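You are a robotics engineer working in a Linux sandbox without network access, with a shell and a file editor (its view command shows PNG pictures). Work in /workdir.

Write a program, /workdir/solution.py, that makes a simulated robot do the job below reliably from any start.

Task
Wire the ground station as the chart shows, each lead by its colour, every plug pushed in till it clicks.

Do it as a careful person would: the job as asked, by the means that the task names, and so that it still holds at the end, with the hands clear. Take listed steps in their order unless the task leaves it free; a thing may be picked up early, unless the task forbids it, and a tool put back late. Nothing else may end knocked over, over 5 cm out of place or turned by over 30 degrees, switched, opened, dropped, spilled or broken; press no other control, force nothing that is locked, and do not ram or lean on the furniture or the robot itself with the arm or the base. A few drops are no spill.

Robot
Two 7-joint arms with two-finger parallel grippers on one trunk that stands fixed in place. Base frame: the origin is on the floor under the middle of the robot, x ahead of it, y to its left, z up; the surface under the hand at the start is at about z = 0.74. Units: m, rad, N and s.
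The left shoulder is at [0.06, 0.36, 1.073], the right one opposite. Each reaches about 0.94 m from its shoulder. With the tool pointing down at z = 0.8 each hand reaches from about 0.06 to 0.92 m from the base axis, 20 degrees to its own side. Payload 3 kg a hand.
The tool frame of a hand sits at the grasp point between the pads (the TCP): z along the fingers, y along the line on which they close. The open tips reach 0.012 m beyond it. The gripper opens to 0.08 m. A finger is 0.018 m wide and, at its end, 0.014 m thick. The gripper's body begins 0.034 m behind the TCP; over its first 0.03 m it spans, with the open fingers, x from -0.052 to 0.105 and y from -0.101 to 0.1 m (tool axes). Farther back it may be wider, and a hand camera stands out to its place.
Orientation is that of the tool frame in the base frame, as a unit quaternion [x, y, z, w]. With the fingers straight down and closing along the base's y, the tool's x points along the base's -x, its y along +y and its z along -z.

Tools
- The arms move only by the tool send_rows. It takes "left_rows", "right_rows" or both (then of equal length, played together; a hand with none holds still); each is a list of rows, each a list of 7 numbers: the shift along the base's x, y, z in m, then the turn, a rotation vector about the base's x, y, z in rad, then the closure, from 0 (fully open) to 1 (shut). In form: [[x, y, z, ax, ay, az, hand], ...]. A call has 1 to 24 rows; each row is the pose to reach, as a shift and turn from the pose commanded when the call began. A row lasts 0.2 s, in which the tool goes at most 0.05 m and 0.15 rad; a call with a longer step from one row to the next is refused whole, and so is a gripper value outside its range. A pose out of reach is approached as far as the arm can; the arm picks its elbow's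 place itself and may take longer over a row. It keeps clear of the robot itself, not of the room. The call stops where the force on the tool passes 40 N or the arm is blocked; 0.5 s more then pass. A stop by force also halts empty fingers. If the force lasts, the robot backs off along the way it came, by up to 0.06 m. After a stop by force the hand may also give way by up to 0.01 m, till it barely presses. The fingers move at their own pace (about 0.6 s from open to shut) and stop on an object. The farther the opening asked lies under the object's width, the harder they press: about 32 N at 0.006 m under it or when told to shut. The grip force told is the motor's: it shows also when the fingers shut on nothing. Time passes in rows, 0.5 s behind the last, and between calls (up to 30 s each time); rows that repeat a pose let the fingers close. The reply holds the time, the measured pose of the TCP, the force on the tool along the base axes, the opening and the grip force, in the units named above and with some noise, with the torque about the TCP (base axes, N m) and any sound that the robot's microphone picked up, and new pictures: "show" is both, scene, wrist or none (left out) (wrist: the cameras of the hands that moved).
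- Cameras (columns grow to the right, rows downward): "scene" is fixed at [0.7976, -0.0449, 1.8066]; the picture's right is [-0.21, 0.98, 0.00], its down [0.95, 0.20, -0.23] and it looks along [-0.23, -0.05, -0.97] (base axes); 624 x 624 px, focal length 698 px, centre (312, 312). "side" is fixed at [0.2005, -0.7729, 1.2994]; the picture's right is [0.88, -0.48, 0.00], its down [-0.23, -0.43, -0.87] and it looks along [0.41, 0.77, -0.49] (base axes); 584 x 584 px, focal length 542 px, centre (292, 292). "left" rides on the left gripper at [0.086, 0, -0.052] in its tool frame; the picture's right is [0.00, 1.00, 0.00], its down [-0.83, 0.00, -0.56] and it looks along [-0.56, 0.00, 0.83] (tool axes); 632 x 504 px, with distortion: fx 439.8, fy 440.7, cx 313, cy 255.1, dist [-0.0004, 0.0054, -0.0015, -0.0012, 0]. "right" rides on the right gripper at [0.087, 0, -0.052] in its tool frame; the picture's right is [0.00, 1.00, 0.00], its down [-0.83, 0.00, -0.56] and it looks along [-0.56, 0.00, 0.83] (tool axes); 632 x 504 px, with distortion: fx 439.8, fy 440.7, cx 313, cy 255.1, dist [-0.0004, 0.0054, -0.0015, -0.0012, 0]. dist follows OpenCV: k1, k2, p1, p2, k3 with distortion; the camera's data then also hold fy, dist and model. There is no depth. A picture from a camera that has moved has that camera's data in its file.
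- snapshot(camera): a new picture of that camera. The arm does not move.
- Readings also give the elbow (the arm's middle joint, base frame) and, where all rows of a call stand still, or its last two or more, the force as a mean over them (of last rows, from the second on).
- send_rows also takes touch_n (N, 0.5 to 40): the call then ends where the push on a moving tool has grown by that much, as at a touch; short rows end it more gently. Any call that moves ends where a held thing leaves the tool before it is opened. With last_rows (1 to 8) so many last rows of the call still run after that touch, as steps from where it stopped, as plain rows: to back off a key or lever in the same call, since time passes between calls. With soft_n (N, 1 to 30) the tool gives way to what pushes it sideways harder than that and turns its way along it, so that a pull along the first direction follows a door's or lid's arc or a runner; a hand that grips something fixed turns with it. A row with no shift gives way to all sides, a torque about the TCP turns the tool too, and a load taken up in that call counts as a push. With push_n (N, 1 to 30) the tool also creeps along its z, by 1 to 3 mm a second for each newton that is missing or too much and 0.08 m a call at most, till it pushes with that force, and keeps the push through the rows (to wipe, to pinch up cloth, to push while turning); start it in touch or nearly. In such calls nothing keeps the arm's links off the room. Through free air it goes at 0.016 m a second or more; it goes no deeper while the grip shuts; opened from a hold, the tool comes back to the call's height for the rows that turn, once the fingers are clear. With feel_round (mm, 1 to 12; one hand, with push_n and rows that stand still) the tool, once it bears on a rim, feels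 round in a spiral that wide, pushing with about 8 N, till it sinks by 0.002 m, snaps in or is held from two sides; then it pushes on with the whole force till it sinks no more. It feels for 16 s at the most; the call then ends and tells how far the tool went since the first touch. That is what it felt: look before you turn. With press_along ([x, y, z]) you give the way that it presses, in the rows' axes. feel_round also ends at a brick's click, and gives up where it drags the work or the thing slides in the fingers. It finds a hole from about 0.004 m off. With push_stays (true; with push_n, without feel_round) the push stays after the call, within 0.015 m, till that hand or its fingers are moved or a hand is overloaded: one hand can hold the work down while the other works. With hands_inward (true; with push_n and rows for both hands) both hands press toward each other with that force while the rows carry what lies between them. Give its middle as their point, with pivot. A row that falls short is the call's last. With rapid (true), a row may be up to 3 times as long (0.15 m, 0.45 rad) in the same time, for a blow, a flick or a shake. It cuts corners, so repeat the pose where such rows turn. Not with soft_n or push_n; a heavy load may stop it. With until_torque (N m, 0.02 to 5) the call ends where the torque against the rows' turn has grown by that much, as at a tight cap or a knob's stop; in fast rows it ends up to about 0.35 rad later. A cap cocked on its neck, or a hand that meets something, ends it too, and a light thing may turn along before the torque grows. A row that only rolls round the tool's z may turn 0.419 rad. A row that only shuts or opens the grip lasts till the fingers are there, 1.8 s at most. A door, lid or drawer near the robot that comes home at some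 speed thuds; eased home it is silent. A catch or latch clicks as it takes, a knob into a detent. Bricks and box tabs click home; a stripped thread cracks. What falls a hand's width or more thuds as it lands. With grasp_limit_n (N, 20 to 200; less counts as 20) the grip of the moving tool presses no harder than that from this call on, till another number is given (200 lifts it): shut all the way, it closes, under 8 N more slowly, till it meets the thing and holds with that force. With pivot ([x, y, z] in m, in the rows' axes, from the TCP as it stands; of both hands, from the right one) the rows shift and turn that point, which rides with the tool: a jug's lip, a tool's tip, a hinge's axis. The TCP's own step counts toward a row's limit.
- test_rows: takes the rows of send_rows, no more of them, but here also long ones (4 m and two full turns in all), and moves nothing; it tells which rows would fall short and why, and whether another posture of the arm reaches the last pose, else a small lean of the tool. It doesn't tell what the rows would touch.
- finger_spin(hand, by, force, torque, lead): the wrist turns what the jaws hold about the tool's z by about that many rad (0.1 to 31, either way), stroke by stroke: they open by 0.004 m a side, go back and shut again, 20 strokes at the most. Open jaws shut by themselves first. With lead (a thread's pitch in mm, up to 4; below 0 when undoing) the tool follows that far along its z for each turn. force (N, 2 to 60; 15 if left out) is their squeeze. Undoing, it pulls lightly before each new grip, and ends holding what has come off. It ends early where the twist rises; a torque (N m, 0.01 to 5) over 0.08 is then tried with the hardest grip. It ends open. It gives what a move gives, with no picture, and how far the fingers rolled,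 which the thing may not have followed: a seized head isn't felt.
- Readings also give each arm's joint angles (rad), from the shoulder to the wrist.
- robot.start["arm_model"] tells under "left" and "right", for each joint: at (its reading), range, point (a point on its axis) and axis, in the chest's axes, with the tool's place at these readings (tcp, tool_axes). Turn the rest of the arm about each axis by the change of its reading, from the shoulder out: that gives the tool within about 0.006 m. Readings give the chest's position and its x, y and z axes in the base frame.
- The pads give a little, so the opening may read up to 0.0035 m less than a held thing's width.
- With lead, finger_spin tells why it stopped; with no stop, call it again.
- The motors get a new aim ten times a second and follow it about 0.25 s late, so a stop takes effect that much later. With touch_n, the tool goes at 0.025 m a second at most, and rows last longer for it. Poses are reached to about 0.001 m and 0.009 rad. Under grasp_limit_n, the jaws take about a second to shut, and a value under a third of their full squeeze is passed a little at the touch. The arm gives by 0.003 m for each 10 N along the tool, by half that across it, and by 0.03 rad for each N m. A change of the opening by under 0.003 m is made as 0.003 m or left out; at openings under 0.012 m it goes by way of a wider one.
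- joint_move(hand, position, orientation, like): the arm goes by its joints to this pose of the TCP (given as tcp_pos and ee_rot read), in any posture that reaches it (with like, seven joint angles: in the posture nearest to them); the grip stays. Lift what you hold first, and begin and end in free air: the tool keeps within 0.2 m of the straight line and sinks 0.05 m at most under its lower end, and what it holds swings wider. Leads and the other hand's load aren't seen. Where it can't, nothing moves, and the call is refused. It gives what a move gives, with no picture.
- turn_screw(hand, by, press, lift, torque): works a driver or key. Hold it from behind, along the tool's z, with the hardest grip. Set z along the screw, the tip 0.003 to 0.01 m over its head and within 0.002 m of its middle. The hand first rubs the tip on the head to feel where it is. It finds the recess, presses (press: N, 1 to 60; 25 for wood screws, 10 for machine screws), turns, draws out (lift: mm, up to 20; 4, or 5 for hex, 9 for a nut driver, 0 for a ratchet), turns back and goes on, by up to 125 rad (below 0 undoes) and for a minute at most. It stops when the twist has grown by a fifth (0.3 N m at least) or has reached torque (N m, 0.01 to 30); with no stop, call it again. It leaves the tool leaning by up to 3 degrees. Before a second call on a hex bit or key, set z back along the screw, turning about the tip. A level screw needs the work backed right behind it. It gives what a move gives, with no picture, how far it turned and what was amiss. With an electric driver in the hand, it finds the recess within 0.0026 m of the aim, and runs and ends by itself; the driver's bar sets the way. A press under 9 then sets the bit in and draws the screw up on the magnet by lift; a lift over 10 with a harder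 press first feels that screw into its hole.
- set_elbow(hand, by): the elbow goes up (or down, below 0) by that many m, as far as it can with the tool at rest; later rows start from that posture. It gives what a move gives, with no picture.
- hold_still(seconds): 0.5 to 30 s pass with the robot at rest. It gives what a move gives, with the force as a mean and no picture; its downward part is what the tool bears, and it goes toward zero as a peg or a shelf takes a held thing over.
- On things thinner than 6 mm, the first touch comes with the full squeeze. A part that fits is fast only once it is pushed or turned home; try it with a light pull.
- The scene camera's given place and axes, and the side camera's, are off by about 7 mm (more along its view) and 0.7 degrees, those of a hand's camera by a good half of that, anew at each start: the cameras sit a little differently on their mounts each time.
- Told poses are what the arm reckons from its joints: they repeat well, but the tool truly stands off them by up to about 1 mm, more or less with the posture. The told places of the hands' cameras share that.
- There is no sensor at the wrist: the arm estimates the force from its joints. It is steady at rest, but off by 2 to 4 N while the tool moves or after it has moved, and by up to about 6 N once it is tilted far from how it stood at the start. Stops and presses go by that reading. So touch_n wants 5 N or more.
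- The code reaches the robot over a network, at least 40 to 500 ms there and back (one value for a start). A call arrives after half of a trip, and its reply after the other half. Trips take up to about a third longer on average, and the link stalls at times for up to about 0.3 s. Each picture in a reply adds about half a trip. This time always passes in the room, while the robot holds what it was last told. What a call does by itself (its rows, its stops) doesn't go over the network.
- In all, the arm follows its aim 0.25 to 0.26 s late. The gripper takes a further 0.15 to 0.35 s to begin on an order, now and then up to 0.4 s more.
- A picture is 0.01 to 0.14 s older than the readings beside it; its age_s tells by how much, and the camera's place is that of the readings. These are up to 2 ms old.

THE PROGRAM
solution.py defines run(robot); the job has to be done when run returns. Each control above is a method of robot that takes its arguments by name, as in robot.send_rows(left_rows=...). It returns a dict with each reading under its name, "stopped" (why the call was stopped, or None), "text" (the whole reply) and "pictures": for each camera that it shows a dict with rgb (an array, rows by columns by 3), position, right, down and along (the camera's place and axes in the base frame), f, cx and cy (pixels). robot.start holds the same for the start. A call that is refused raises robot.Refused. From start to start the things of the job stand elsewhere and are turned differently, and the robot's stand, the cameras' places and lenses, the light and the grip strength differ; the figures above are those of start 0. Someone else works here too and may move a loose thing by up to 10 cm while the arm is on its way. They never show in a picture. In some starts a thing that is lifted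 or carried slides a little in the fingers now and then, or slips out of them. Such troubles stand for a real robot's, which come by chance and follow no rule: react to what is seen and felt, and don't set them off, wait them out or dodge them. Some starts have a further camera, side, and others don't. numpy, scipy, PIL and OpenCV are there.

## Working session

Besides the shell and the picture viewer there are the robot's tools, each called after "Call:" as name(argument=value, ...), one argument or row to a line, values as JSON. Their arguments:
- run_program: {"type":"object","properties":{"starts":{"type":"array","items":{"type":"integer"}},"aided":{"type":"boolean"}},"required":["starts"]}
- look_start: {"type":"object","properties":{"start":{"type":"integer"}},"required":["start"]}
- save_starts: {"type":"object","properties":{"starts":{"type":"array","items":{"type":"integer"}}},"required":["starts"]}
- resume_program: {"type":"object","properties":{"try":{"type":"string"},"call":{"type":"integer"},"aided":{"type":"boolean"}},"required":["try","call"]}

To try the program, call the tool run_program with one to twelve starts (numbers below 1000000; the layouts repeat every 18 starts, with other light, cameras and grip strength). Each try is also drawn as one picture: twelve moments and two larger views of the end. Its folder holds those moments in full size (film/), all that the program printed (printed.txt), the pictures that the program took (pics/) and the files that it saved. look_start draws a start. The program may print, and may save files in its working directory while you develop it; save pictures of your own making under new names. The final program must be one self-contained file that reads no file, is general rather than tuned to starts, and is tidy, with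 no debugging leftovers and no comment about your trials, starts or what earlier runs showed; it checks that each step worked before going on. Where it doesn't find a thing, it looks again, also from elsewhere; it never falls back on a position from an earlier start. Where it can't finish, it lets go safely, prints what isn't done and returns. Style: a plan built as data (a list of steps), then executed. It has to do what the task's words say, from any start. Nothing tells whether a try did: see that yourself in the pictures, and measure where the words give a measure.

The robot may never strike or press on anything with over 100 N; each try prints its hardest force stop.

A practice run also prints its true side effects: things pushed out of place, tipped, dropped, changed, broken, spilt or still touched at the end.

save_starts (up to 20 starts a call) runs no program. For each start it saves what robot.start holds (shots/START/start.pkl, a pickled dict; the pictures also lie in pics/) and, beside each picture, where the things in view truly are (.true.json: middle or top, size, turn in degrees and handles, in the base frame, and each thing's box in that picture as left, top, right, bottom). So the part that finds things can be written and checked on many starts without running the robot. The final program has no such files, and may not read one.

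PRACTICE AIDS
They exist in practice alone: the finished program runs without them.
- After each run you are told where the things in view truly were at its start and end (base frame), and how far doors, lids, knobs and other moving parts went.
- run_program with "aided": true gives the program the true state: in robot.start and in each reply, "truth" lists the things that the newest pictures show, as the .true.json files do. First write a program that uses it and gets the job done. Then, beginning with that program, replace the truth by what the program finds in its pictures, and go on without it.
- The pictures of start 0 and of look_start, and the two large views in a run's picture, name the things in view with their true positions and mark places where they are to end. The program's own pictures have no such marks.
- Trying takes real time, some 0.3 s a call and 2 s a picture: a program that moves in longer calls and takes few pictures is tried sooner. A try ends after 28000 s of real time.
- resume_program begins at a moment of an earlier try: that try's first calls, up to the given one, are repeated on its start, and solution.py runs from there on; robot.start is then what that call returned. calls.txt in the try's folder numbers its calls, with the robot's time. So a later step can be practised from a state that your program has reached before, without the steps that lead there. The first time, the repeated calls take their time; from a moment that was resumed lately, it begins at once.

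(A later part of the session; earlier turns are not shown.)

```bash
cd /workdir && cat src/a_base.py src/b_view.py src/c_station.py
```

```text
"""Wire the ground station as its chart shows.

The hand cameras are calibrated on the fingers and the sockets, the chart is
read, and a list of steps is made from it. Each plug is then found, pulled clear
if it is hemmed in, taken from above, measured in the fingers and pushed home.

Units are m, rad, N and s. A hand pose is (x, y, z, yaw, pitch): at yaw and
pitch 0 the fingers point down, and a pitch above 0 swings them forward.
Station coordinates run into the units (u), to the left (v) and up from the
table (w), from the middle of the row of sockets.
"""
import functools
import itertools
from collections import Counter, namedtuple
from dataclasses import dataclass

import cv2
import numpy as np
from scipy.optimize import least_squares, minimize
from scipy.spatial import cKDTree, distance_matrix
from scipy.spatial.transform import Rotation

HANDS = ("left", "right")
SIDE = {"left": 1.0, "right": -1.0}
TABLE_Z = 0.74
OPEN = 0.08
UP = np.array([0.0, 0.0, 1.0])
deg = np.radians

# The station: each unit with its colour, its ends in v and its sockets, from left to right.
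Unit = namedtuple("Unit", "name colour left right sockets")
Socket = namedtuple("Socket", "name v kind")
UNITS = (
    Unit("RECEIVER", "blue", 0.2915, 0.1780, (("DC IN", 0.2625, "barrel"), ("OUT", 0.2105, "jack"))),
    Unit("RECORDER", "dark", 0.1655, 0.0075,
         (("IN", 0.1385, "jack"), ("DC IN", 0.0865, "barrel"), ("OUT", 0.0345, "jack"))),
    Unit("POWER", "orange", -0.0040, -0.1665,
         (("12 V", -0.0335, "barrel"), ("5 V", -0.0855, "barrel"), ("9 V", -0.1375, "barrel"))),
    Unit("MONITOR", "dark", -0.1795, -0.2935, (("IN", -0.2105, "jack"), ("DC IN", -0.2625, "barrel"))),
)
SOCKETS = tuple(Socket(f"{unit.name} {name}", v, kind) for unit in UNITS for name, v, kind in unit.sockets)
SOCKET_HEIGHT = 0.042
UNIT_HEIGHT, UNIT_DEPTH = 0.078, 0.080
BOARD_HEIGHT = 0.020
# The part of the table where leads may lie, as (lowest, highest) corners in u and v.
TABLE = np.array([[-0.340, -0.590], [0.120, 0.590]])
# What stands in a hand's way, as (lowest, highest) corners: the board, the units, the aerials and the screen.
STATION_BOXES = np.array([[[-0.002, -0.323, 0.0], [0.120, 0.323, BOARD_HEIGHT]],
                          [[0.0, -0.294, 0.0], [UNIT_DEPTH, 0.292, UNIT_HEIGHT]],
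                          [[0.044, 0.188, 0.0], [0.078, 0.282, 0.152]],
                          [[0.052, -0.294, 0.0], [0.085, -0.179, 0.155]]])

# The leads' colours, each with its hue and the span around it in degrees; white is told by its brightness.
HUES = {"red": (358, 14), "yellow": (48, 11), "green": (132, 40), "blue": (226, 26)}
COLOURS = (*HUES, "white")
# A plug, from the middle of its square body: pin ahead, boot and cable behind.
PLUG_HALF_LENGTH, PLUG_HALF_WIDTH, BOOT_END = 0.014, 0.006, -0.024
PIN_LENGTH = {"barrel": 0.010, "jack": 0.014}
CABLE_RADIUS = 0.0019


class Trouble(Exception):
    """Something that a step needs can't be found or done."""


def heading(yaw):
    return np.array([np.cos(yaw), np.sin(yaw), 0.0])


def wrap(angle):
    return (angle + np.pi) % (2 * np.pi) - np.pi


def tool_axes(yaw, pitch):
    """The tool frame's axes, as columns in the base frame."""
    return Rotation.from_euler("ZY", [yaw, np.pi - pitch]).as_matrix()


def grid(*axes):
    """All points with these coordinates, as rows."""
    return np.stack(np.meshgrid(*axes, indexing="ij"), -1).reshape(-1, len(axes))


def box_skin(low, high, spacing=0.006):
    """Points all over a box's surface."""
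    points = grid(*[np.linspace(a, b, int(np.ceil((b - a) / spacing)) + 1) for a, b in zip(low, high)])
    return points[(np.isclose(points, low) | np.isclose(points, high)).any(axis=1)]


@dataclass
class Frame:
    """A level frame: its origin in the base frame and its turn about the vertical."""
    origin: np.ndarray
    yaw: float

    @property
    def axes(self):
        c, s = np.cos(self.yaw), np.sin(self.yaw)
        return np.array([[c, -s, 0.0], [s, c, 0.0], [0.0, 0.0, 1.0]])

    def to_base(self, points):
        return np.asarray(points) @ self.axes.T + self.origin

    def to_local(self, points):
        return (np.asarray(points) - self.origin) @ self.axes

    def pose(self, u, v, w, yaw=0.0, pitch=0.0):
        return np.array([*self.to_base([u, v, w]), self.yaw + yaw, pitch])


# ---------------------------------------------------------------- pictures

class View:
    """A hand camera's picture. `mount` is the camera's error: a turn and a shift in its own axes."""

    def __init__(self, reply, hand, mount):
        picture = reply["pictures"][hand]
        self.hand = hand
        self.rgb = np.asarray(picture["rgb"])[..., :3]
        self.focal = np.array([picture["f"], picture.get("fy", picture["f"])])
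        self.centre = np.array([picture["cx"], picture["cy"]]) - 0.5
        self.dist = np.asarray(picture.get("dist", np.zeros(5)), float)
        told = np.column_stack([picture[name] for name in ("right", "down", "along")])
        self.told_axes = Rotation.from_matrix(told).as_matrix()
        self.told_position = np.asarray(picture["position"], float)
        self.tcp = np.asarray(reply[f"{hand}_tcp_pos"], float)
        self.tool = Rotation.from_quat(reply[f"{hand}_ee_rot"]).as_matrix()
        self.opening = reply[f"{hand}_width"]
        self.set_mount(mount)

    def set_mount(self, mount):
        self.axes = self.told_axes @ Rotation.from_rotvec(mount[:3]).as_matrix()
        self.position = self.told_position + self.told_axes @ mount[3:]

    def from_tool(self, points):
        return np.asarray(points) @ self.tool.T + self.tcp

    def project(self, points):
        local = (np.asarray(points) - self.position) @ self.axes
        x, y = np.moveaxis(np.clip(local[..., :2] / np.maximum(local[..., 2:], 1e-3), -3, 3), -1, 0)
        k1, k2, p1, p2, k3 = self.dist
        r2 = np.minimum(x * x + y * y, 1.5)
        gain = 1 + r2 * (k1 + r2 * (k2 + r2 * k3))
        return np.stack([x * gain + 2 * p1 * x * y + p2 * (r2 + 2 * x * x),
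                         y * gain + 2 * p2 * x * y + p1 * (r2 + 2 * y * y)], -1) * self.focal + self.centre

    def rays(self, pixels):
        flat = (np.asarray(pixels) - self.centre) / self.focal
        return np.concatenate([flat, np.ones_like(flat[..., :1])], -1) @ self.axes.T

    def on_level(self, pixels, z):
        """Where the rays through these pixels come down to the height z."""
        rays = self.rays(pixels)
        return self.position + rays * (z - self.position[2]) / np.minimum(rays[..., 2:], -0.02)

    def sample(self, image, points, outside=0):
        return read(image, self.project(points), outside)

    def cover(self, solids, margin=0):
        """The pixels that these convex solids, given by points on their surfaces, would take up."""
        mask = np.zeros(self.rgb.shape[:2], np.uint8)
        for points in solids:
            rays = points - self.position
            ahead = points[rays @ self.axes[:, 2] > 0.35 * np.linalg.norm(rays, axis=1)]
            if len(ahead):
                cv2.fillConvexPoly(mask, cv2.convexHull(np.round(self.project(ahead)).astype(np.int32)), 1)
        return cv2.dilate(mask, np.ones((2 * margin + 1,) * 2, np.uint8)) > 0

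    def fingers(self, margin=4):
        """The pixels that the fingers hide."""
        half = self.opening / 2
        solids = []
        for side in (1, -1):
            tip = grid([-0.009, 0.009], side * (half + np.array([0.0, 0.0135])), [-0.0065, 0.011])
            neck = grid([-0.0095, 0.0095], side * (half + np.array([0.0075, 0.018])), [-0.005])
            root = grid([-0.011, 0.012], side * (half + np.array([0.020, 0.037])), [-0.026])
            solids += [self.from_tool(tip), self.from_tool(np.vstack([neck, root]))]
        return self.cover(solids, margin)

    def station(self, frame):
        """The pixels that the station hides."""
        return self.cover([frame.to_base(box_skin(*box, 0.015)) for box in STATION_BOXES], margin=1)

    def balanced(self):
        """The picture, smoothed and with its greys made neutral, in the range 0 to 1."""
        image = cv2.GaussianBlur(self.rgb.astype(np.float32) / 255, (0, 0), 0.7)
        pixels = image[::4, ::4].reshape(-1, 3)
        pale = pixels[np.ptp(pixels, axis=1) < 0.35 * pixels.max(axis=1)]
        grey = np.median(pale / (pale.mean(axis=1, keepdims=True) + 1e-6), axis=0) if len(pale) else 1.0
        return (image / grey).astype(np.float32)


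def read(image, pixels, outside=0):
    """The image's values at these pixel positions, interpolated."""
    pixels = np.asarray(pixels, np.float32)
    count = pixels.size // 2
    padded = np.resize(pixels, (-(-count // 512), 512, 2))
    values = cv2.remap(np.asarray(image, np.float32), padded, None, cv2.INTER_LINEAR,
                       borderMode=cv2.BORDER_CONSTANT, borderValue=(outside,) * 4)
    return values.reshape(-1, *image.shape[2:])[:count].reshape(pixels.shape[:-1] + image.shape[2:])


def hue_mask(hsv, hue, span, saturation):
    return (np.abs((hsv[..., 0] - hue + 180) % 360 - 180) < span) & (hsv[..., 1] > saturation)


def paint_masks(view):
    """The pixels that have the colours of the blue and the orange unit."""
    hsv = cv2.cvtColor(view.balanced(), cv2.COLOR_RGB2HSV)
    return {"blue": hue_mask(hsv, 220, 22, 0.35), "orange": hue_mask(hsv, 22, 11, 0.55)}


def peak_offset(before, at, after):
    """Where the parabola through three evenly spaced values peaks, from the middle one."""
    return 0.5 * (before - after) / np.minimum(before - 2 * at + after, -1e-9)


# ---------------------------------------------------------------- station and calibration

def unit_points(unit):
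    """Points on a unit's top and front, and points just beside it, in station coordinates."""
    across = np.linspace(unit.right + 0.004, unit.left - 0.004, 12)
    deep = np.linspace(0.004, UNIT_DEPTH - 0.004, 7)
    inside = np.vstack([grid(deep, across, [UNIT_HEIGHT]), grid([0.0], across, [0.024, 0.032, 0.052])])
    outside = np.vstack([grid([UNIT_DEPTH + 0.005], across, [UNIT_HEIGHT]),
                         grid([0.0], across, [BOARD_HEIGHT - 0.007]),
                         grid(deep, [unit.right - 0.007, unit.left + 0.007], [UNIT_HEIGHT])])
    return inside, outside


def find_station(views):
    """The station's frame to within about a centimetre, from its coloured units, or None."""
    painted = [unit for unit in UNITS if unit.colour != "dark"]
    masks = [paint_masks(view) for view in views]
    evidence = []
    for view, mask in zip(views, masks):
        hidden = view.fingers(margin=25)
        for unit in painted:
            image = cv2.GaussianBlur(np.where(hidden, 0, 2.0 * mask[unit.colour] - 1).astype(np.float32), (0, 0), 2)
            evidence.append((view, image, *unit_points(unit)))

    def score(guess):
        frame = Frame(np.array([guess[0], guess[1], TABLE_Z]), guess[2])
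        return sum(view.sample(image, frame.to_base(inside)).mean()
                   - 0.5 * view.sample(image, frame.to_base(outside)).mean()
                   - 0.5 * np.abs(view.sample(image, frame.to_base(outside))).mean()
                   for view, image, inside, outside in evidence)

    guesses = []
    for view, mask in zip(views, masks):
        for unit in painted:
            _, _, stats, centres = cv2.connectedComponentsWithStats(mask[unit.colour].astype(np.uint8))
            for centre in centres[1:][stats[1:, cv2.CC_STAT_AREA] > 1500]:
                spot = view.on_level(centre, TABLE_Z + UNIT_HEIGHT)
                for yaw in deg([-30, -15, 0, 15, 30]):
                    origin = Frame(spot, yaw).to_base([-0.025, -(unit.left + unit.right) / 2, 0])
                    guesses.append(np.array([origin[0], origin[1], yaw]))
    if not guesses:
        return None
    moves = np.vstack([np.zeros(3), np.diag([1, 1, 3.0]), -np.diag([1, 1, 3.0])])
    climbed = []
    for guess in sorted(guesses, key=score)[-4:]:
        for step in (0.02, 0.01, 0.005, 0.0025):
            for _ in range(12):
                better = max(guess + step * moves, key=score)
                if np.array_equal(better, guess):
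                    break
                guess = better
        climbed.append(guess)
    best = max(climbed, key=score)
    return Frame(np.array([best[0], best[1], TABLE_Z]), best[2]) if score(best) > 0.8 else None


def ring_template(kind, offsets):
    """A socket's look, as weights over these offsets from its middle, and the colour mix it shows in."""
    radius = np.hypot(*np.meshgrid(offsets, offsets))
    if kind == "jack":
        shape = np.clip(0.5 + np.minimum(radius - 0.0029, 0.0075 - radius) / 0.0008, 0, 1)
        return shape, radius < 0.0100, np.array([0.5, 0.5, -1.0])
    return np.exp(-0.5 * ((radius - 0.0037) / 0.0006) ** 2), radius < 0.0066, np.array([0.2, 0.4, 0.4])


def spot_socket(view, station, socket, reach):
    """The pixel at which an empty socket shows, within `reach` of where it is expected, or None."""
    step, half = 0.0003, 34
    count = half + int(reach / step)
    offsets = np.arange(-count, count + 1) * step
    face = station.to_base(grid([0.0], socket.v + offsets, SOCKET_HEIGHT + offsets)).reshape(len(offsets), -1, 3)
    shape, support, mix = ring_template(socket.kind, np.arange(-half, half + 1) * step)
    patch = view.sample(view.rgb @ mix, face)
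    match = np.nan_to_num(cv2.matchTemplate(patch, shape.astype(np.float32), cv2.TM_CCOEFF_NORMED,
                                            mask=support.astype(np.float32)), nan=0, posinf=0, neginf=0)
    i, j = np.unravel_index(match.argmax(), match.shape)
    if match[i, j] < 0.75 or min(i, j) == 0 or max(i, j) == len(match) - 1:
        return None
    if view.sample(view.fingers(margin=6), face[i:i + 2 * half, j:j + 2 * half], outside=1).any():
        return None
    return view.project(station.to_base([
        0.0, socket.v + offsets[i + half] + step * peak_offset(*match[i - 1:i + 2, j]),
        SOCKET_HEIGHT + offsets[j + half] + step * peak_offset(*match[i, j - 1:j + 2])]))


# The two straight borders between a finger's black pad and its white back, in tool axes
# and outward from the pad's face.
PAD_BORDERS = np.array([[[0.0088, 0.0092, -0.0035], [0.0088, 0.0092, 0.0085]],
                        [[0.0075, 0.0078, -0.0058], [-0.0065, 0.0078, -0.0058]]])


def pad_borders(view):
    """The ends of the fingers' four borders in the picture, as they are expected."""
    ends = [(PAD_BORDERS + [0, view.opening / 2, 0]) * [1, side, 1] for side in (1, -1)]
    return view.project(view.from_tool(np.concatenate(ends)))


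def outward_normals(ends):
    along = ends[:, 1] - ends[:, 0]
    normals = np.column_stack([along[:, 1], -along[:, 0]]) / np.linalg.norm(along, axis=1)[:, None]
    return normals * (np.sign(normals[:, 0]) * [1, 1, -1, -1])[:, None]


def spot_pad_borders(view):
    """Points on the fingers' four borders as the picture shows them, NaN where it doesn't; None if too few do."""
    image = np.log(cv2.GaussianBlur(view.rgb.mean(axis=2).astype(np.float32), (0, 0), 0.8) + 20)
    ends = pad_borders(view)
    normals = outward_normals(ends)[:, None]
    points = ends[:, :1] + np.linspace(0, 1, 12)[:, None] * (ends[:, 1:] - ends[:, :1])
    shifts = grid(*[np.arange(-60, 61, 1.5)] * 2)[:, None, None]
    for finger in (slice(0, 2), slice(2, 4)):
        moved = points[finger] + shifts
        rise = read(image, moved + 2.5 * normals[finger], np.nan) - read(image, moved - 2.5 * normals[finger], np.nan)
        points[finger] += shifts[np.nansum(np.minimum(rise, 0.9), axis=(1, 2)).argmax()]
    steps = np.arange(-5, 5.1, 0.5)
    profile = np.exp(read(image, points[:, :, None] + steps[:, None] * normals[:, :, None], np.nan))
    rise = profile[..., 2:] - profile[..., :-2]
    weight = np.maximum(rise - 0.4 * rise.max(axis=2, keepdims=True), 1e-6)
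    points += ((weight @ steps[1:-1]) / weight.sum(axis=2))[..., None] * normals
    clear = profile[..., -1] > 1.35 * profile[..., 0]
    return np.where(clear[..., None], points, np.nan) if clear[::2].sum(axis=1).min() >= 9 else None


def border_misses(view, points):
    ends = pad_borders(view)
    return np.nan_to_num(((points - ends[:, :1]) * outward_normals(ends)[:, None]).sum(axis=2).ravel())


def calibrate(views, station):
    """Fit one camera's mount, and the station as that arm reckons it, to its pictures of sockets and fingers."""
    borders = [(view, points) for view in views if (points := spot_pad_borders(view)) is not None]
    centres = np.array([[0.0, socket.v, SOCKET_HEIGHT] for socket in SOCKETS])
    prior = np.array([0, 0, 0, 0, 0, 0, *station.origin, station.yaw])
    spread = np.array([0.008, 0.008, 0.008, 0.005, 0.005, 0.005, 0.02, 0.02, 0.0008, 0.03])

    def apply(change):
        values = prior + spread * change
        for view in views:
            view.set_mount(values[:6])
        return values[:6], Frame(values[6:9], values[9])

    def misses(change, sightings):
        _, frame = apply(change)
        return np.concatenate([change] + [0.7 * border_misses(view, points) for view, points in borders]
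                              + [1.2 * (view.project(frame.to_base(centres[i])) - pixel)
                                 for view, i, pixel in sightings])

    change, sightings = np.zeros(len(prior)), []
    for reach in (0.016, 0.004, 0.002, None):
        change = least_squares(misses, change, loss="soft_l1", args=(sightings,)).x
        mount, frame = apply(change)
        if reach:
            sightings = [(view, i, pixel) for view in views for i, socket in enumerate(SOCKETS)
                         if (pixel := spot_socket(view, frame, socket, reach)) is not None]
    good = [i for view, i, pixel in sightings
            if np.linalg.norm(view.project(frame.to_base(centres[i])) - pixel) < 3]
    return (mount, frame) if len(good) >= 10 and len(set(good)) >= 5 and len(borders) >= 2 else None
```

```bash
cd /workdir && cat src/d_chart.py src/e_leads.py src/f_raised.py
```

```text
# ---------------------------------------------------------------- chart

def chart_blocks(view, station, hsv):
    """The chart's unit blocks that show whole, each as its colour and its corners (lower two first, left first)."""
    paper = cv2.dilate(hsv[..., 2], np.ones((61, 61), np.uint8))
    ink = (hsv[..., 2] < 0.74 * paper) | (hsv[..., 1] > 0.35)
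    _, labels, stats, _ = cv2.connectedComponentsWithStats((~ink).astype(np.uint8), connectivity=4)
    ink |= (stats[:, cv2.CC_STAT_AREA] < 350)[labels]
    hidden = view.fingers() | view.station(station)
    hidden[[0, -1]] = hidden[:, [0, -1]] = True
    solid = cv2.morphologyEx((ink & ~hidden).astype(np.uint8), cv2.MORPH_OPEN, np.ones((15, 15), np.uint8))
    near_hidden = cv2.dilate(hidden.astype(np.uint8), np.ones((5, 5), np.uint8))
    for contour in cv2.findContours(solid, cv2.RETR_EXTERNAL, cv2.CHAIN_APPROX_NONE)[0]:
        if not 1500 < cv2.contourArea(contour) < 25000 or read(near_hidden, contour[:, 0]).any():
            continue
        box = cv2.boxPoints(cv2.minAreaRect(contour))
        # The hand cameras' pictures stand on their heads: columns grow to the left, rows upward.
        corners = box[(box @ np.array([[1, -1], [-1, -1], [1, 1], [-1, 1]]).T).argmax(axis=0)]
        weights = grid(*[np.linspace(0.05, 0.95, 12)] * 2)
        hue, saturation, _ = np.median(read(hsv, np.round(block_points(corners, weights))), axis=0)
        yield "dark" if saturation < 0.4 else "blue" if 190 < hue < 250 else "orange", corners


def block_points(corners, places):
    """Pixels for places given as shares of a block's width and height, from its lower left corner."""
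    x, y = places[..., :1], places[..., 1:]
    return (corners[0] * (1 - x) + corners[1] * x) * (1 - y) + (corners[2] * (1 - x) + corners[3] * x) * y


def wires_below(image, corners, count):
    """The colours of `count` evenly spaced wires that leave a block at its foot, or None."""
    colours = []
    for port in range(count):
        places = grid((port + np.linspace(0.05, 0.95, 46)) / count, np.linspace(-0.24, -0.10, 6)).reshape(46, 6, 2)
        strip = read(image, block_points(corners, places)).mean(axis=1)
        hsv = cv2.cvtColor(strip[None], cv2.COLOR_RGB2HSV)[0]
        shade = strip.mean(axis=1) / np.median(strip.mean(axis=1))
        marked = np.flatnonzero((shade < 0.88) | (hsv[:, 1] > 0.35))
        if len(marked) < 2 or marked[0] < 8 or marked[-1] > 37 or marked[-1] - marked[0] < 4:
            return None
        counts = {colour: hue_mask(hsv, hue, span + 8, 0.35).sum() for colour, (hue, span) in HUES.items()}
        colour = max(counts, key=counts.get)
        if counts[colour] < 3:
            colour = "white"
            if shade[marked[0]:marked[-1]].max() < 0.9:
                return None
        colours.append(colour)
    return tuple(colours)


def read_chart(views, station):
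    """The lead colour that the chart gives each socket, or None if it can't be read in full."""
    readings = {unit: [] for unit in UNITS}
    for view in views:
        image = view.balanced()
        for colour, corners in chart_blocks(view, station, cv2.cvtColor(image, cv2.COLOR_RGB2HSV)):
            for unit in UNITS:
                if unit.colour == colour and (wires := wires_below(image, corners, len(unit.sockets))):
                    readings[unit].append(wires)
    if not all(readings.values()):
        return None
    colours = [colour for found in readings.values() for colour in max(found, key=found.count)]
    wiring = dict(zip(SOCKETS, colours))
    kinds = [[socket.kind for socket in SOCKETS if wiring[socket] == colour] for colour in set(colours)]
    return wiring if all(len(pair) == 2 and pair[0] == pair[1] for pair in kinds) else None



# ---------------------------------------------------------------- leads

class Sight:
    """A view, with the pixels that each lead takes up and those where no loose lead could be seen."""

    def __init__(self, view, station, filled):
        self.view = view
        image = view.balanced()
        hsv = cv2.cvtColor(image, cv2.COLOR_RGB2HSV)
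        pixels = np.stack(np.meshgrid(*map(np.arange, image.shape[1::-1])), -1)
        spots = station.to_local(view.on_level(pixels, station.origin[2]))[..., :2]
        seated = [place(seat(station, socket), 1.25 * part) for socket in filled for part in PLUG_PARTS[:2]]
        self.hidden = (view.fingers(margin=2) | ((spots < TABLE[0]) | (spots > TABLE[1])).any(axis=2)
                       | view.station(station) | view.cover(seated, margin=1))
        self.masks = {colour: half_level(np.ptp(image, axis=2) * hue_mask(hsv, hue, span, 0.3), 0.07, 0.5)
                      for colour, (hue, span) in HUES.items()}
        level, pale = image.min(axis=2), hsv[..., 1] < 0.22
        table = backdrop(level, pale & ~self.hidden & ~view.fingers(margin=10))
        self.masks["white"] = half_level((level / table - 1) * pale, 0.18, 0.3)
        self.leads = np.any(list(self.masks.values()), axis=0) & ~self.hidden
        self.pieces = {colour: stretches(mask & ~self.hidden) for colour, mask in self.masks.items()}
        self.plugs = functools.cache(lambda colour: find_plugs(self, colour, station))

    def crossings(self, upper, lower):
        """The pixels at which one lead cuts another in two."""
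        over = cv2.dilate((self.pieces[upper] > 0).astype(np.uint8), np.ones((9, 9), np.uint8))
        touching = self.pieces[lower] * over
        stubs = [np.argwhere(touching == number)[:, ::-1] for number in np.unique(touching) if number]
        for one, other in itertools.combinations(stubs, 2):
            gaps = distance_matrix(one, other)
            i, j = np.unravel_index(gaps.argmin(), gaps.shape)
            if gaps[i, j] < 45 and read(over, np.linspace(one[i], other[j], 12)).mean() > 0.9:
                yield (one[i] + other[j]) / 2

    def evidence(self, colour):
        """Per pixel: 1 where this lead shows, -1 where the bare table does, else 0."""
        return np.where(self.hidden, 0, np.where(self.masks[colour], 1, self.leads - 1.0)).astype(np.float32)


def stretches(mask):
    """A picture in which each sizeable part of a mask has a number of its own, and the rest is 0."""
    _, labels, stats, _ = cv2.connectedComponentsWithStats(mask.astype(np.uint8))
    return np.where(stats[labels, cv2.CC_STAT_AREA] > 40, labels, 0)


def backdrop(level, usable):
    """The usual level around each pixel, from the usable pixels alone."""
    small, weight = level[::4, ::4], usable[::4, ::4].astype(np.float32) + 1e-4
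    filling = cv2.GaussianBlur(small * weight, (0, 0), 10) / cv2.GaussianBlur(weight, (0, 0), 10)
    median = cv2.medianBlur(np.clip(255 * np.where(weight > 0.5, small, filling), 1, 255).astype(np.uint8), 41)
    return cv2.resize(median.astype(np.float32) / 255, level.shape[::-1])


def half_level(strength, least, share):
    """The pixels of a blurred patch that reach about half of its strength."""
    strength = strength.astype(np.float32)
    return (strength > least) & (strength > share * cv2.dilate(strength, np.ones((7, 7), np.uint8)))


def place(plug, points):
    """Base coordinates of points on a plug, whose pose is (x, y, z, yaw, pitch) with the pin up for pitch > 0."""
    return np.asarray(points) @ Rotation.from_euler("ZY", [plug[3], -plug[4]]).as_matrix().T + plug[:3]


def plug_parts():
    """The body, the boot and the cable's first stretch, each as the points that span it."""
    rounding, turns = 0.0025, np.arange(16) * np.pi / 8
    a, b = grid(turns[:5], turns[:5]).T
    corner = (np.array([PLUG_HALF_LENGTH, PLUG_HALF_WIDTH, PLUG_HALF_WIDTH])
              + rounding * (np.column_stack([np.sin(a), np.cos(a) * np.cos(b), np.cos(a) * np.sin(b)]) - 1))
    body = (corner * grid(*[[-1, 1]] * 3)[:, None]).reshape(-1, 3)

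    def ring(x, radius):
        return np.column_stack([np.full(16, x), radius * np.cos(turns), radius * np.sin(turns)])

    return (body, np.vstack([ring(-PLUG_HALF_LENGTH, 0.0047), ring(BOOT_END, 0.0031)]),
            np.vstack([ring(BOOT_END, CABLE_RADIUS), ring(BOOT_END - 0.012, CABLE_RADIUS)]))


PLUG_PARTS = plug_parts()


def plug_outline(view, plug):
    """The points of body and boot that make the plug's outline in a view."""
    solids = [place(plug, part) for part in PLUG_PARTS]
    outline = []
    for index, count in enumerate((90, 60)):
        pixels = view.project(solids[index]).astype(np.float32)
        loop = cv2.convexHull(pixels, returnPoints=False)[:, 0]
        loop = np.append(loop, loop[0])
        run = np.append(0, np.cumsum(np.linalg.norm(np.diff(pixels[loop], axis=0), axis=1)))
        points = np.column_stack([np.interp(np.linspace(0, run[-1], count), run, coordinate)
                                  for coordinate in PLUG_PARTS[index][loop].T])
        inner = view.sample(view.cover(solids[:index] + solids[index + 1:]), place(plug, points))
        outline.append(points[inner < 0.5])
    return np.vstack(outline)


def fit_plug(sight, colour, guess, spread):
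    """The plug's pose near a guess, and the share of its outline that the picture bears out."""
    view, own = sight.view, sight.masks[colour].astype(np.uint8)
    depth = cv2.distanceTransform(own, cv2.DIST_L2, 5) - cv2.distanceTransform(1 - own, cv2.DIST_L2, 5) + 0.5 - own
    depth = cv2.GaussianBlur(depth.astype(np.float32), (0, 0), 0.8)
    doubtful = cv2.dilate((sight.leads & (own == 0)).astype(np.uint8), np.ones((5, 5), np.uint8))
    millimetre = 0.001 * view.focal[0] / np.linalg.norm(guess[:3] - view.position)
    # The sixth unknown is the width that blur adds to the outline.
    steps = np.diag(np.append(np.array([0.0003, 0.0003, 0.0003, 0.02, 0.02]) / spread, 1.0))
    change = np.zeros(6)

    def misses(change):
        return view.sample(depth, place(guess + spread * change[:5], points), outside=-20) - 0.3 * change[5]

    def residuals(change):
        miss = misses(change) / (0.5 + tolerance * millimetre)
        return np.append(0.8 * np.sign(miss) * np.sqrt(np.log1p(miss ** 2)), change)

    def slopes(change):
        return np.column_stack([(residuals(change + step) - residuals(change - step)) / (2 * step.max())
                                for step in steps])

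    for tolerance in (1.5, 0.6, 0.2):
        plug = guess + spread * change[:5]
        outline = plug_outline(view, plug)
        points = outline[view.sample(doubtful, place(plug, outline), outside=1) == 0]
        if len(points) < 20:
            return plug, 0.0
        change = least_squares(residuals, change, slopes, max_nfev=10).x
    close = np.abs(misses(change)) < 0.8 + 0.3 * millimetre
    return guess + spread * change[:5], close.sum() / (0.5 * (len(points) + len(outline)))


LYING = np.array([0.01, 0.01, 0.001, 0.3, 0.04])
# Points on a plug and around it, with what it counts for that they show its colour.
PLUG_PATTERN = ((grid(np.linspace(-0.010, 0.010, 6), [-0.0045, -0.003, 0.003, 0.0045], [0.0]), 1.0),
                (grid(np.linspace(-0.042, -0.016, 10), [0.0], [-0.001]), 0.5),
                (grid(np.linspace(-0.012, 0.012, 6), [-0.0125, 0.0125], [0.0]), -0.4),
                (grid(np.linspace(-0.040, -0.022, 5), [-0.008, 0.008], [0.0]), -0.3),
                (grid(np.linspace(0.021, 0.033, 4), [-0.005, -0.002, 0.002, 0.005], [0.0]), -0.4))


def find_plugs(sight, colour, station):
    """The loose plugs of a colour in a sight, each with a measure of how sure it is."""
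    view, evidence = sight.view, sight.evidence(colour)
    own = np.maximum(evidence, 0)
    spots = grid(*[np.arange(*ends, 0.002) for ends in TABLE.T], [PLUG_HALF_WIDTH])
    spots = station.to_base(spots[(spots[:, 0] < -PLUG_HALF_WIDTH) | (np.abs(spots[:, 1]) > STATION_BOXES[0, 1, 1])])
    spots = spots[view.sample(evidence, spots, outside=-1) > -0.5]
    if len(spots):
        spots = spots[view.sample(own, spots[:, None] + grid(*[[-0.004, 0, 0.004]] * 2, [0])).mean(axis=1) > 0.4]
    if not len(spots):
        return []
    yaws = deg(np.arange(-180, 180, 10))
    scores = np.zeros((len(spots), len(yaws)))
    for points, weight in PLUG_PATTERN:
        turned = np.array([place(np.array([0, 0, 0, yaw, 0]), points) for yaw in yaws])
        scores += weight * view.sample(evidence if weight > 0 else 2 * own, spots[:, None, None] + turned).mean(axis=2)
    found = []
    while scores.max() > 0.6 and len(found) < 5:
        spot, yaw = np.unravel_index(scores.argmax(), scores.shape)
        plug, seen = fit_plug(sight, colour, np.array([*spots[spot], yaws[yaw], 0.0]), LYING)
        found.append((plug, seen * scores.max() / 1.5))
        for along in (0.004, -0.006, -0.016):
            scores[np.linalg.norm(spots - place(plug, [along, 0, 0]), axis=1) < 0.009] = -1
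        scores[np.linalg.norm(spots - spots[spot], axis=1) < 0.006] = -1
    return distinct([(plug, sure) for plug, sure in found if sure > 0.3])


def distinct(found):
    """The surest of each group of findings that lie in one place, the surest first."""
    kept = []
    for plug, sure in sorted(found, key=lambda finding: -finding[1]):
        if all(np.linalg.norm(plug[:2] - other[:2]) > 0.011 for other, _ in kept):
            kept.append((plug, sure))
    return kept


class Scene:
    """What several sights show of the leads. Where they differ, the first is believed."""

    def __init__(self, sights, station):
        self.sights, self.station = sights, station

    def plugs(self, colour):
        return distinct([finding for sight in self.sights for finding in sight.plugs(colour)])

    def course(self, colour):
        """Points along a lead, as (u, v)."""
        points = [sight.view.on_level(np.argwhere(sight.pieces[colour])[:, ::-1], self.station.origin[2] + 0.003)
                  for sight in self.sights]
        return np.unique(np.round(self.station.to_local(np.vstack(points))[:, :2] / 0.006), axis=0) * 0.006

    def crossings(self, upper, lower):
        """The places where one lead lies on another, as (u, v)."""
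        return [self.station.to_local(sight.view.on_level(pixel, self.station.origin[2] + 0.005))[:2]
                for sight in self.sights for pixel in sight.crossings(upper, lower)]

    def tail(self, colour, plug):
        """The cable behind a plug, for as far as it can be followed, as poses that face the plug."""
        images = [(sight.view, sight.evidence(colour), sight.hidden) for sight in self.sights[::-1]]
        stride, bends = 0.008, grid(np.linspace(-0.3, 0.3, 9), np.linspace(-0.16, 0.16, 9))
        poses = [np.array([*place(plug, [BOOT_END, 0, 0])[:2], self.station.origin[2] + 0.003, plug[3], 0.0])]
        while len(poses) < 26:
            yaws = poses[-1][3] + bends[:, :1] + bends[:, 1:] * np.arange(8)
            ways = np.stack([np.cos(yaws), np.sin(yaws), 0 * yaws], -1)
            line = poses[-1][:3] - stride / 2 * np.cumsum(ways, axis=1)
            points = line + np.array([-0.0012, 0, 0.0012])[:, None, None, None] * np.cross(UP, ways)
            support = np.zeros(points.shape[:-1])
            for view, evidence, hidden in images:
                support = np.where(view.sample(hidden, points, outside=1) > 0, support, view.sample(evidence, points))
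            score = support.mean(axis=0) @ np.linspace(1.5, 0.5, 8) / 8 - np.abs(bends) @ [0.3, 0.6]
            best = score.argmax()
            if score[best] < -0.15:
                break
            poses.append(np.array([*line[best, 1], yaws[best, 2], 0.0]))
        return poses[1:]

    def clutter(self, colour, plug, tail):
        """A test that tells of points whether every sight has a lead there, other than this plug and its tail."""
        stretch = grid([-0.006, 0.010], [-0.003, 0.003], [-0.002, 0.005])
        own = [place(plug, 1.1 * part) for part in PLUG_PARTS] + [place(pose, stretch) for pose in tail]
        images = []
        for sight in self.sights:
            others = sight.leads & ~(sight.view.cover(own, margin=3) & sight.masks[colour])
            others = cv2.morphologyEx(others.astype(np.uint8), cv2.MORPH_OPEN, np.ones((2, 2), np.uint8))
            images.append((sight.view, np.where(sight.hidden, 0.5, cv2.dilate(others, np.ones((3, 3), np.uint8)))
                           .astype(np.float32)))

        def taken(points):
            seen = np.array([view.sample(image, points, outside=0.5) for view, image in images])
            return (seen.min(axis=0) > 0.45) & (seen.max(axis=0) > 0.55)

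        return taken


# ---------------------------------------------------------------- plugs off the table

# How far a plug is likely to be from where it is expected, in the fingers and in a socket.
HELD = np.array([0.002, 0.0007, 0.002, 0.04, 0.1])
SEATED = np.array([0.002, 0.0015, 0.0, 0.04, 0.0])
WELL_SEEN = 0.045


def slopes_of(image, blur):
    """An image's rise along its columns and rows."""
    return np.stack(np.gradient(cv2.GaussianBlur(image.astype(np.float32), (0, 0), blur))[::-1], -1)


def plug_edges(view, plug):
    """Points on a plug's edges as seen from behind, each with the way to its brighter side in the picture."""
    points = [plug_outline(view, plug)]
    shape = view.cover([place(plug, part) for part in PLUG_PARTS[:2]])
    ways = [view.sample(slopes_of(shape, 2), place(plug, points[0]))]
    # The boot's side is darker than the faces that look backward at its two ends.
    for ring, outward in ((PLUG_PARTS[1][:9], 1), (PLUG_PARTS[1][16:25], -1)):
        points.append(np.column_stack([np.interp(np.linspace(0.5, 7.5, 22), range(9), axis) for axis in ring.T]))
        pixels = view.project(place(plug, points[-1]))
        across = np.gradient(pixels, axis=0)[:, ::-1] * [1, -1]
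        ways.append(outward * across * np.sign(((pixels - pixels[[0, -1]].mean(axis=0)) * across).sum(axis=1))[:, None])
    ways = np.vstack(ways)
    return np.vstack(points), ways / np.maximum(np.linalg.norm(ways, axis=1), 1e-9)[:, None]


def fit_raised_plug(view, colour, guess, spread):
    """The pose of a plug that is held or stands in a socket, and how well the picture's edges bear it out."""
    image = view.balanced()
    if colour == "white":
        strength = image.min(axis=2)
    else:
        hue, span = HUES[colour]
        strength = np.ptp(image, axis=2) * hue_mask(cv2.cvtColor(image, cv2.COLOR_RGB2HSV), hue, span + 8, 0.15)
    scale = cv2.GaussianBlur(cv2.dilate(strength, np.ones((15, 15), np.uint8)), (0, 0), 4)[..., None] + 0.05
    coarse, fine = (blur * slopes_of(strength, blur) / scale for blur in (2.0, 1.0))

    def pose(change):
        return np.array([*place(guess, spread[:3] * change[:3]), *(guess + spread * change)[3:]])

    def doubt(change):
        return 0.0012 * np.log1p(change ** 2).sum(axis=-1)

    def misfit(change, points, ways):
        return doubt(change) - (view.sample(fine, place(pose(change), points)) * ways).sum(axis=1).mean()

    starts = []
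    shifts = grid(np.arange(-5, 5.1), [-1, 0, 1], np.arange(-5, 5.1, 0.5) if spread[2] else [0], [0], [0])
    for turn in np.outer(np.arange(-5, 5.1, 0.5), np.eye(5)[spread.argmax()]):
        changes, turned = shifts + turn, pose(turn)
        points, ways = plug_edges(view, turned)
        moved = place(turned, points) + place(guess, spread[:3] * changes[:, None, :3]) - guess[:3]
        scores = (view.sample(coarse, moved) * ways).sum(axis=2).mean(axis=1) - doubt(changes)
        starts.append((scores.max(), changes[scores.argmax()]))
    fits = []
    for _, change in sorted(starts, key=lambda start: -start[0])[:3]:
        for _ in range(2):
            fit = minimize(misfit, change, plug_edges(view, pose(change)), "Nelder-Mead",
                           options={"initial_simplex": change + 0.3 * np.eye(6, 5, -1), "xatol": 0.01})
            change = fit.x
        fits.append(fit)
    best = min(fits, key=lambda fit: fit.fun)
    return pose(best.x), doubt(best.x) - best.fun
```

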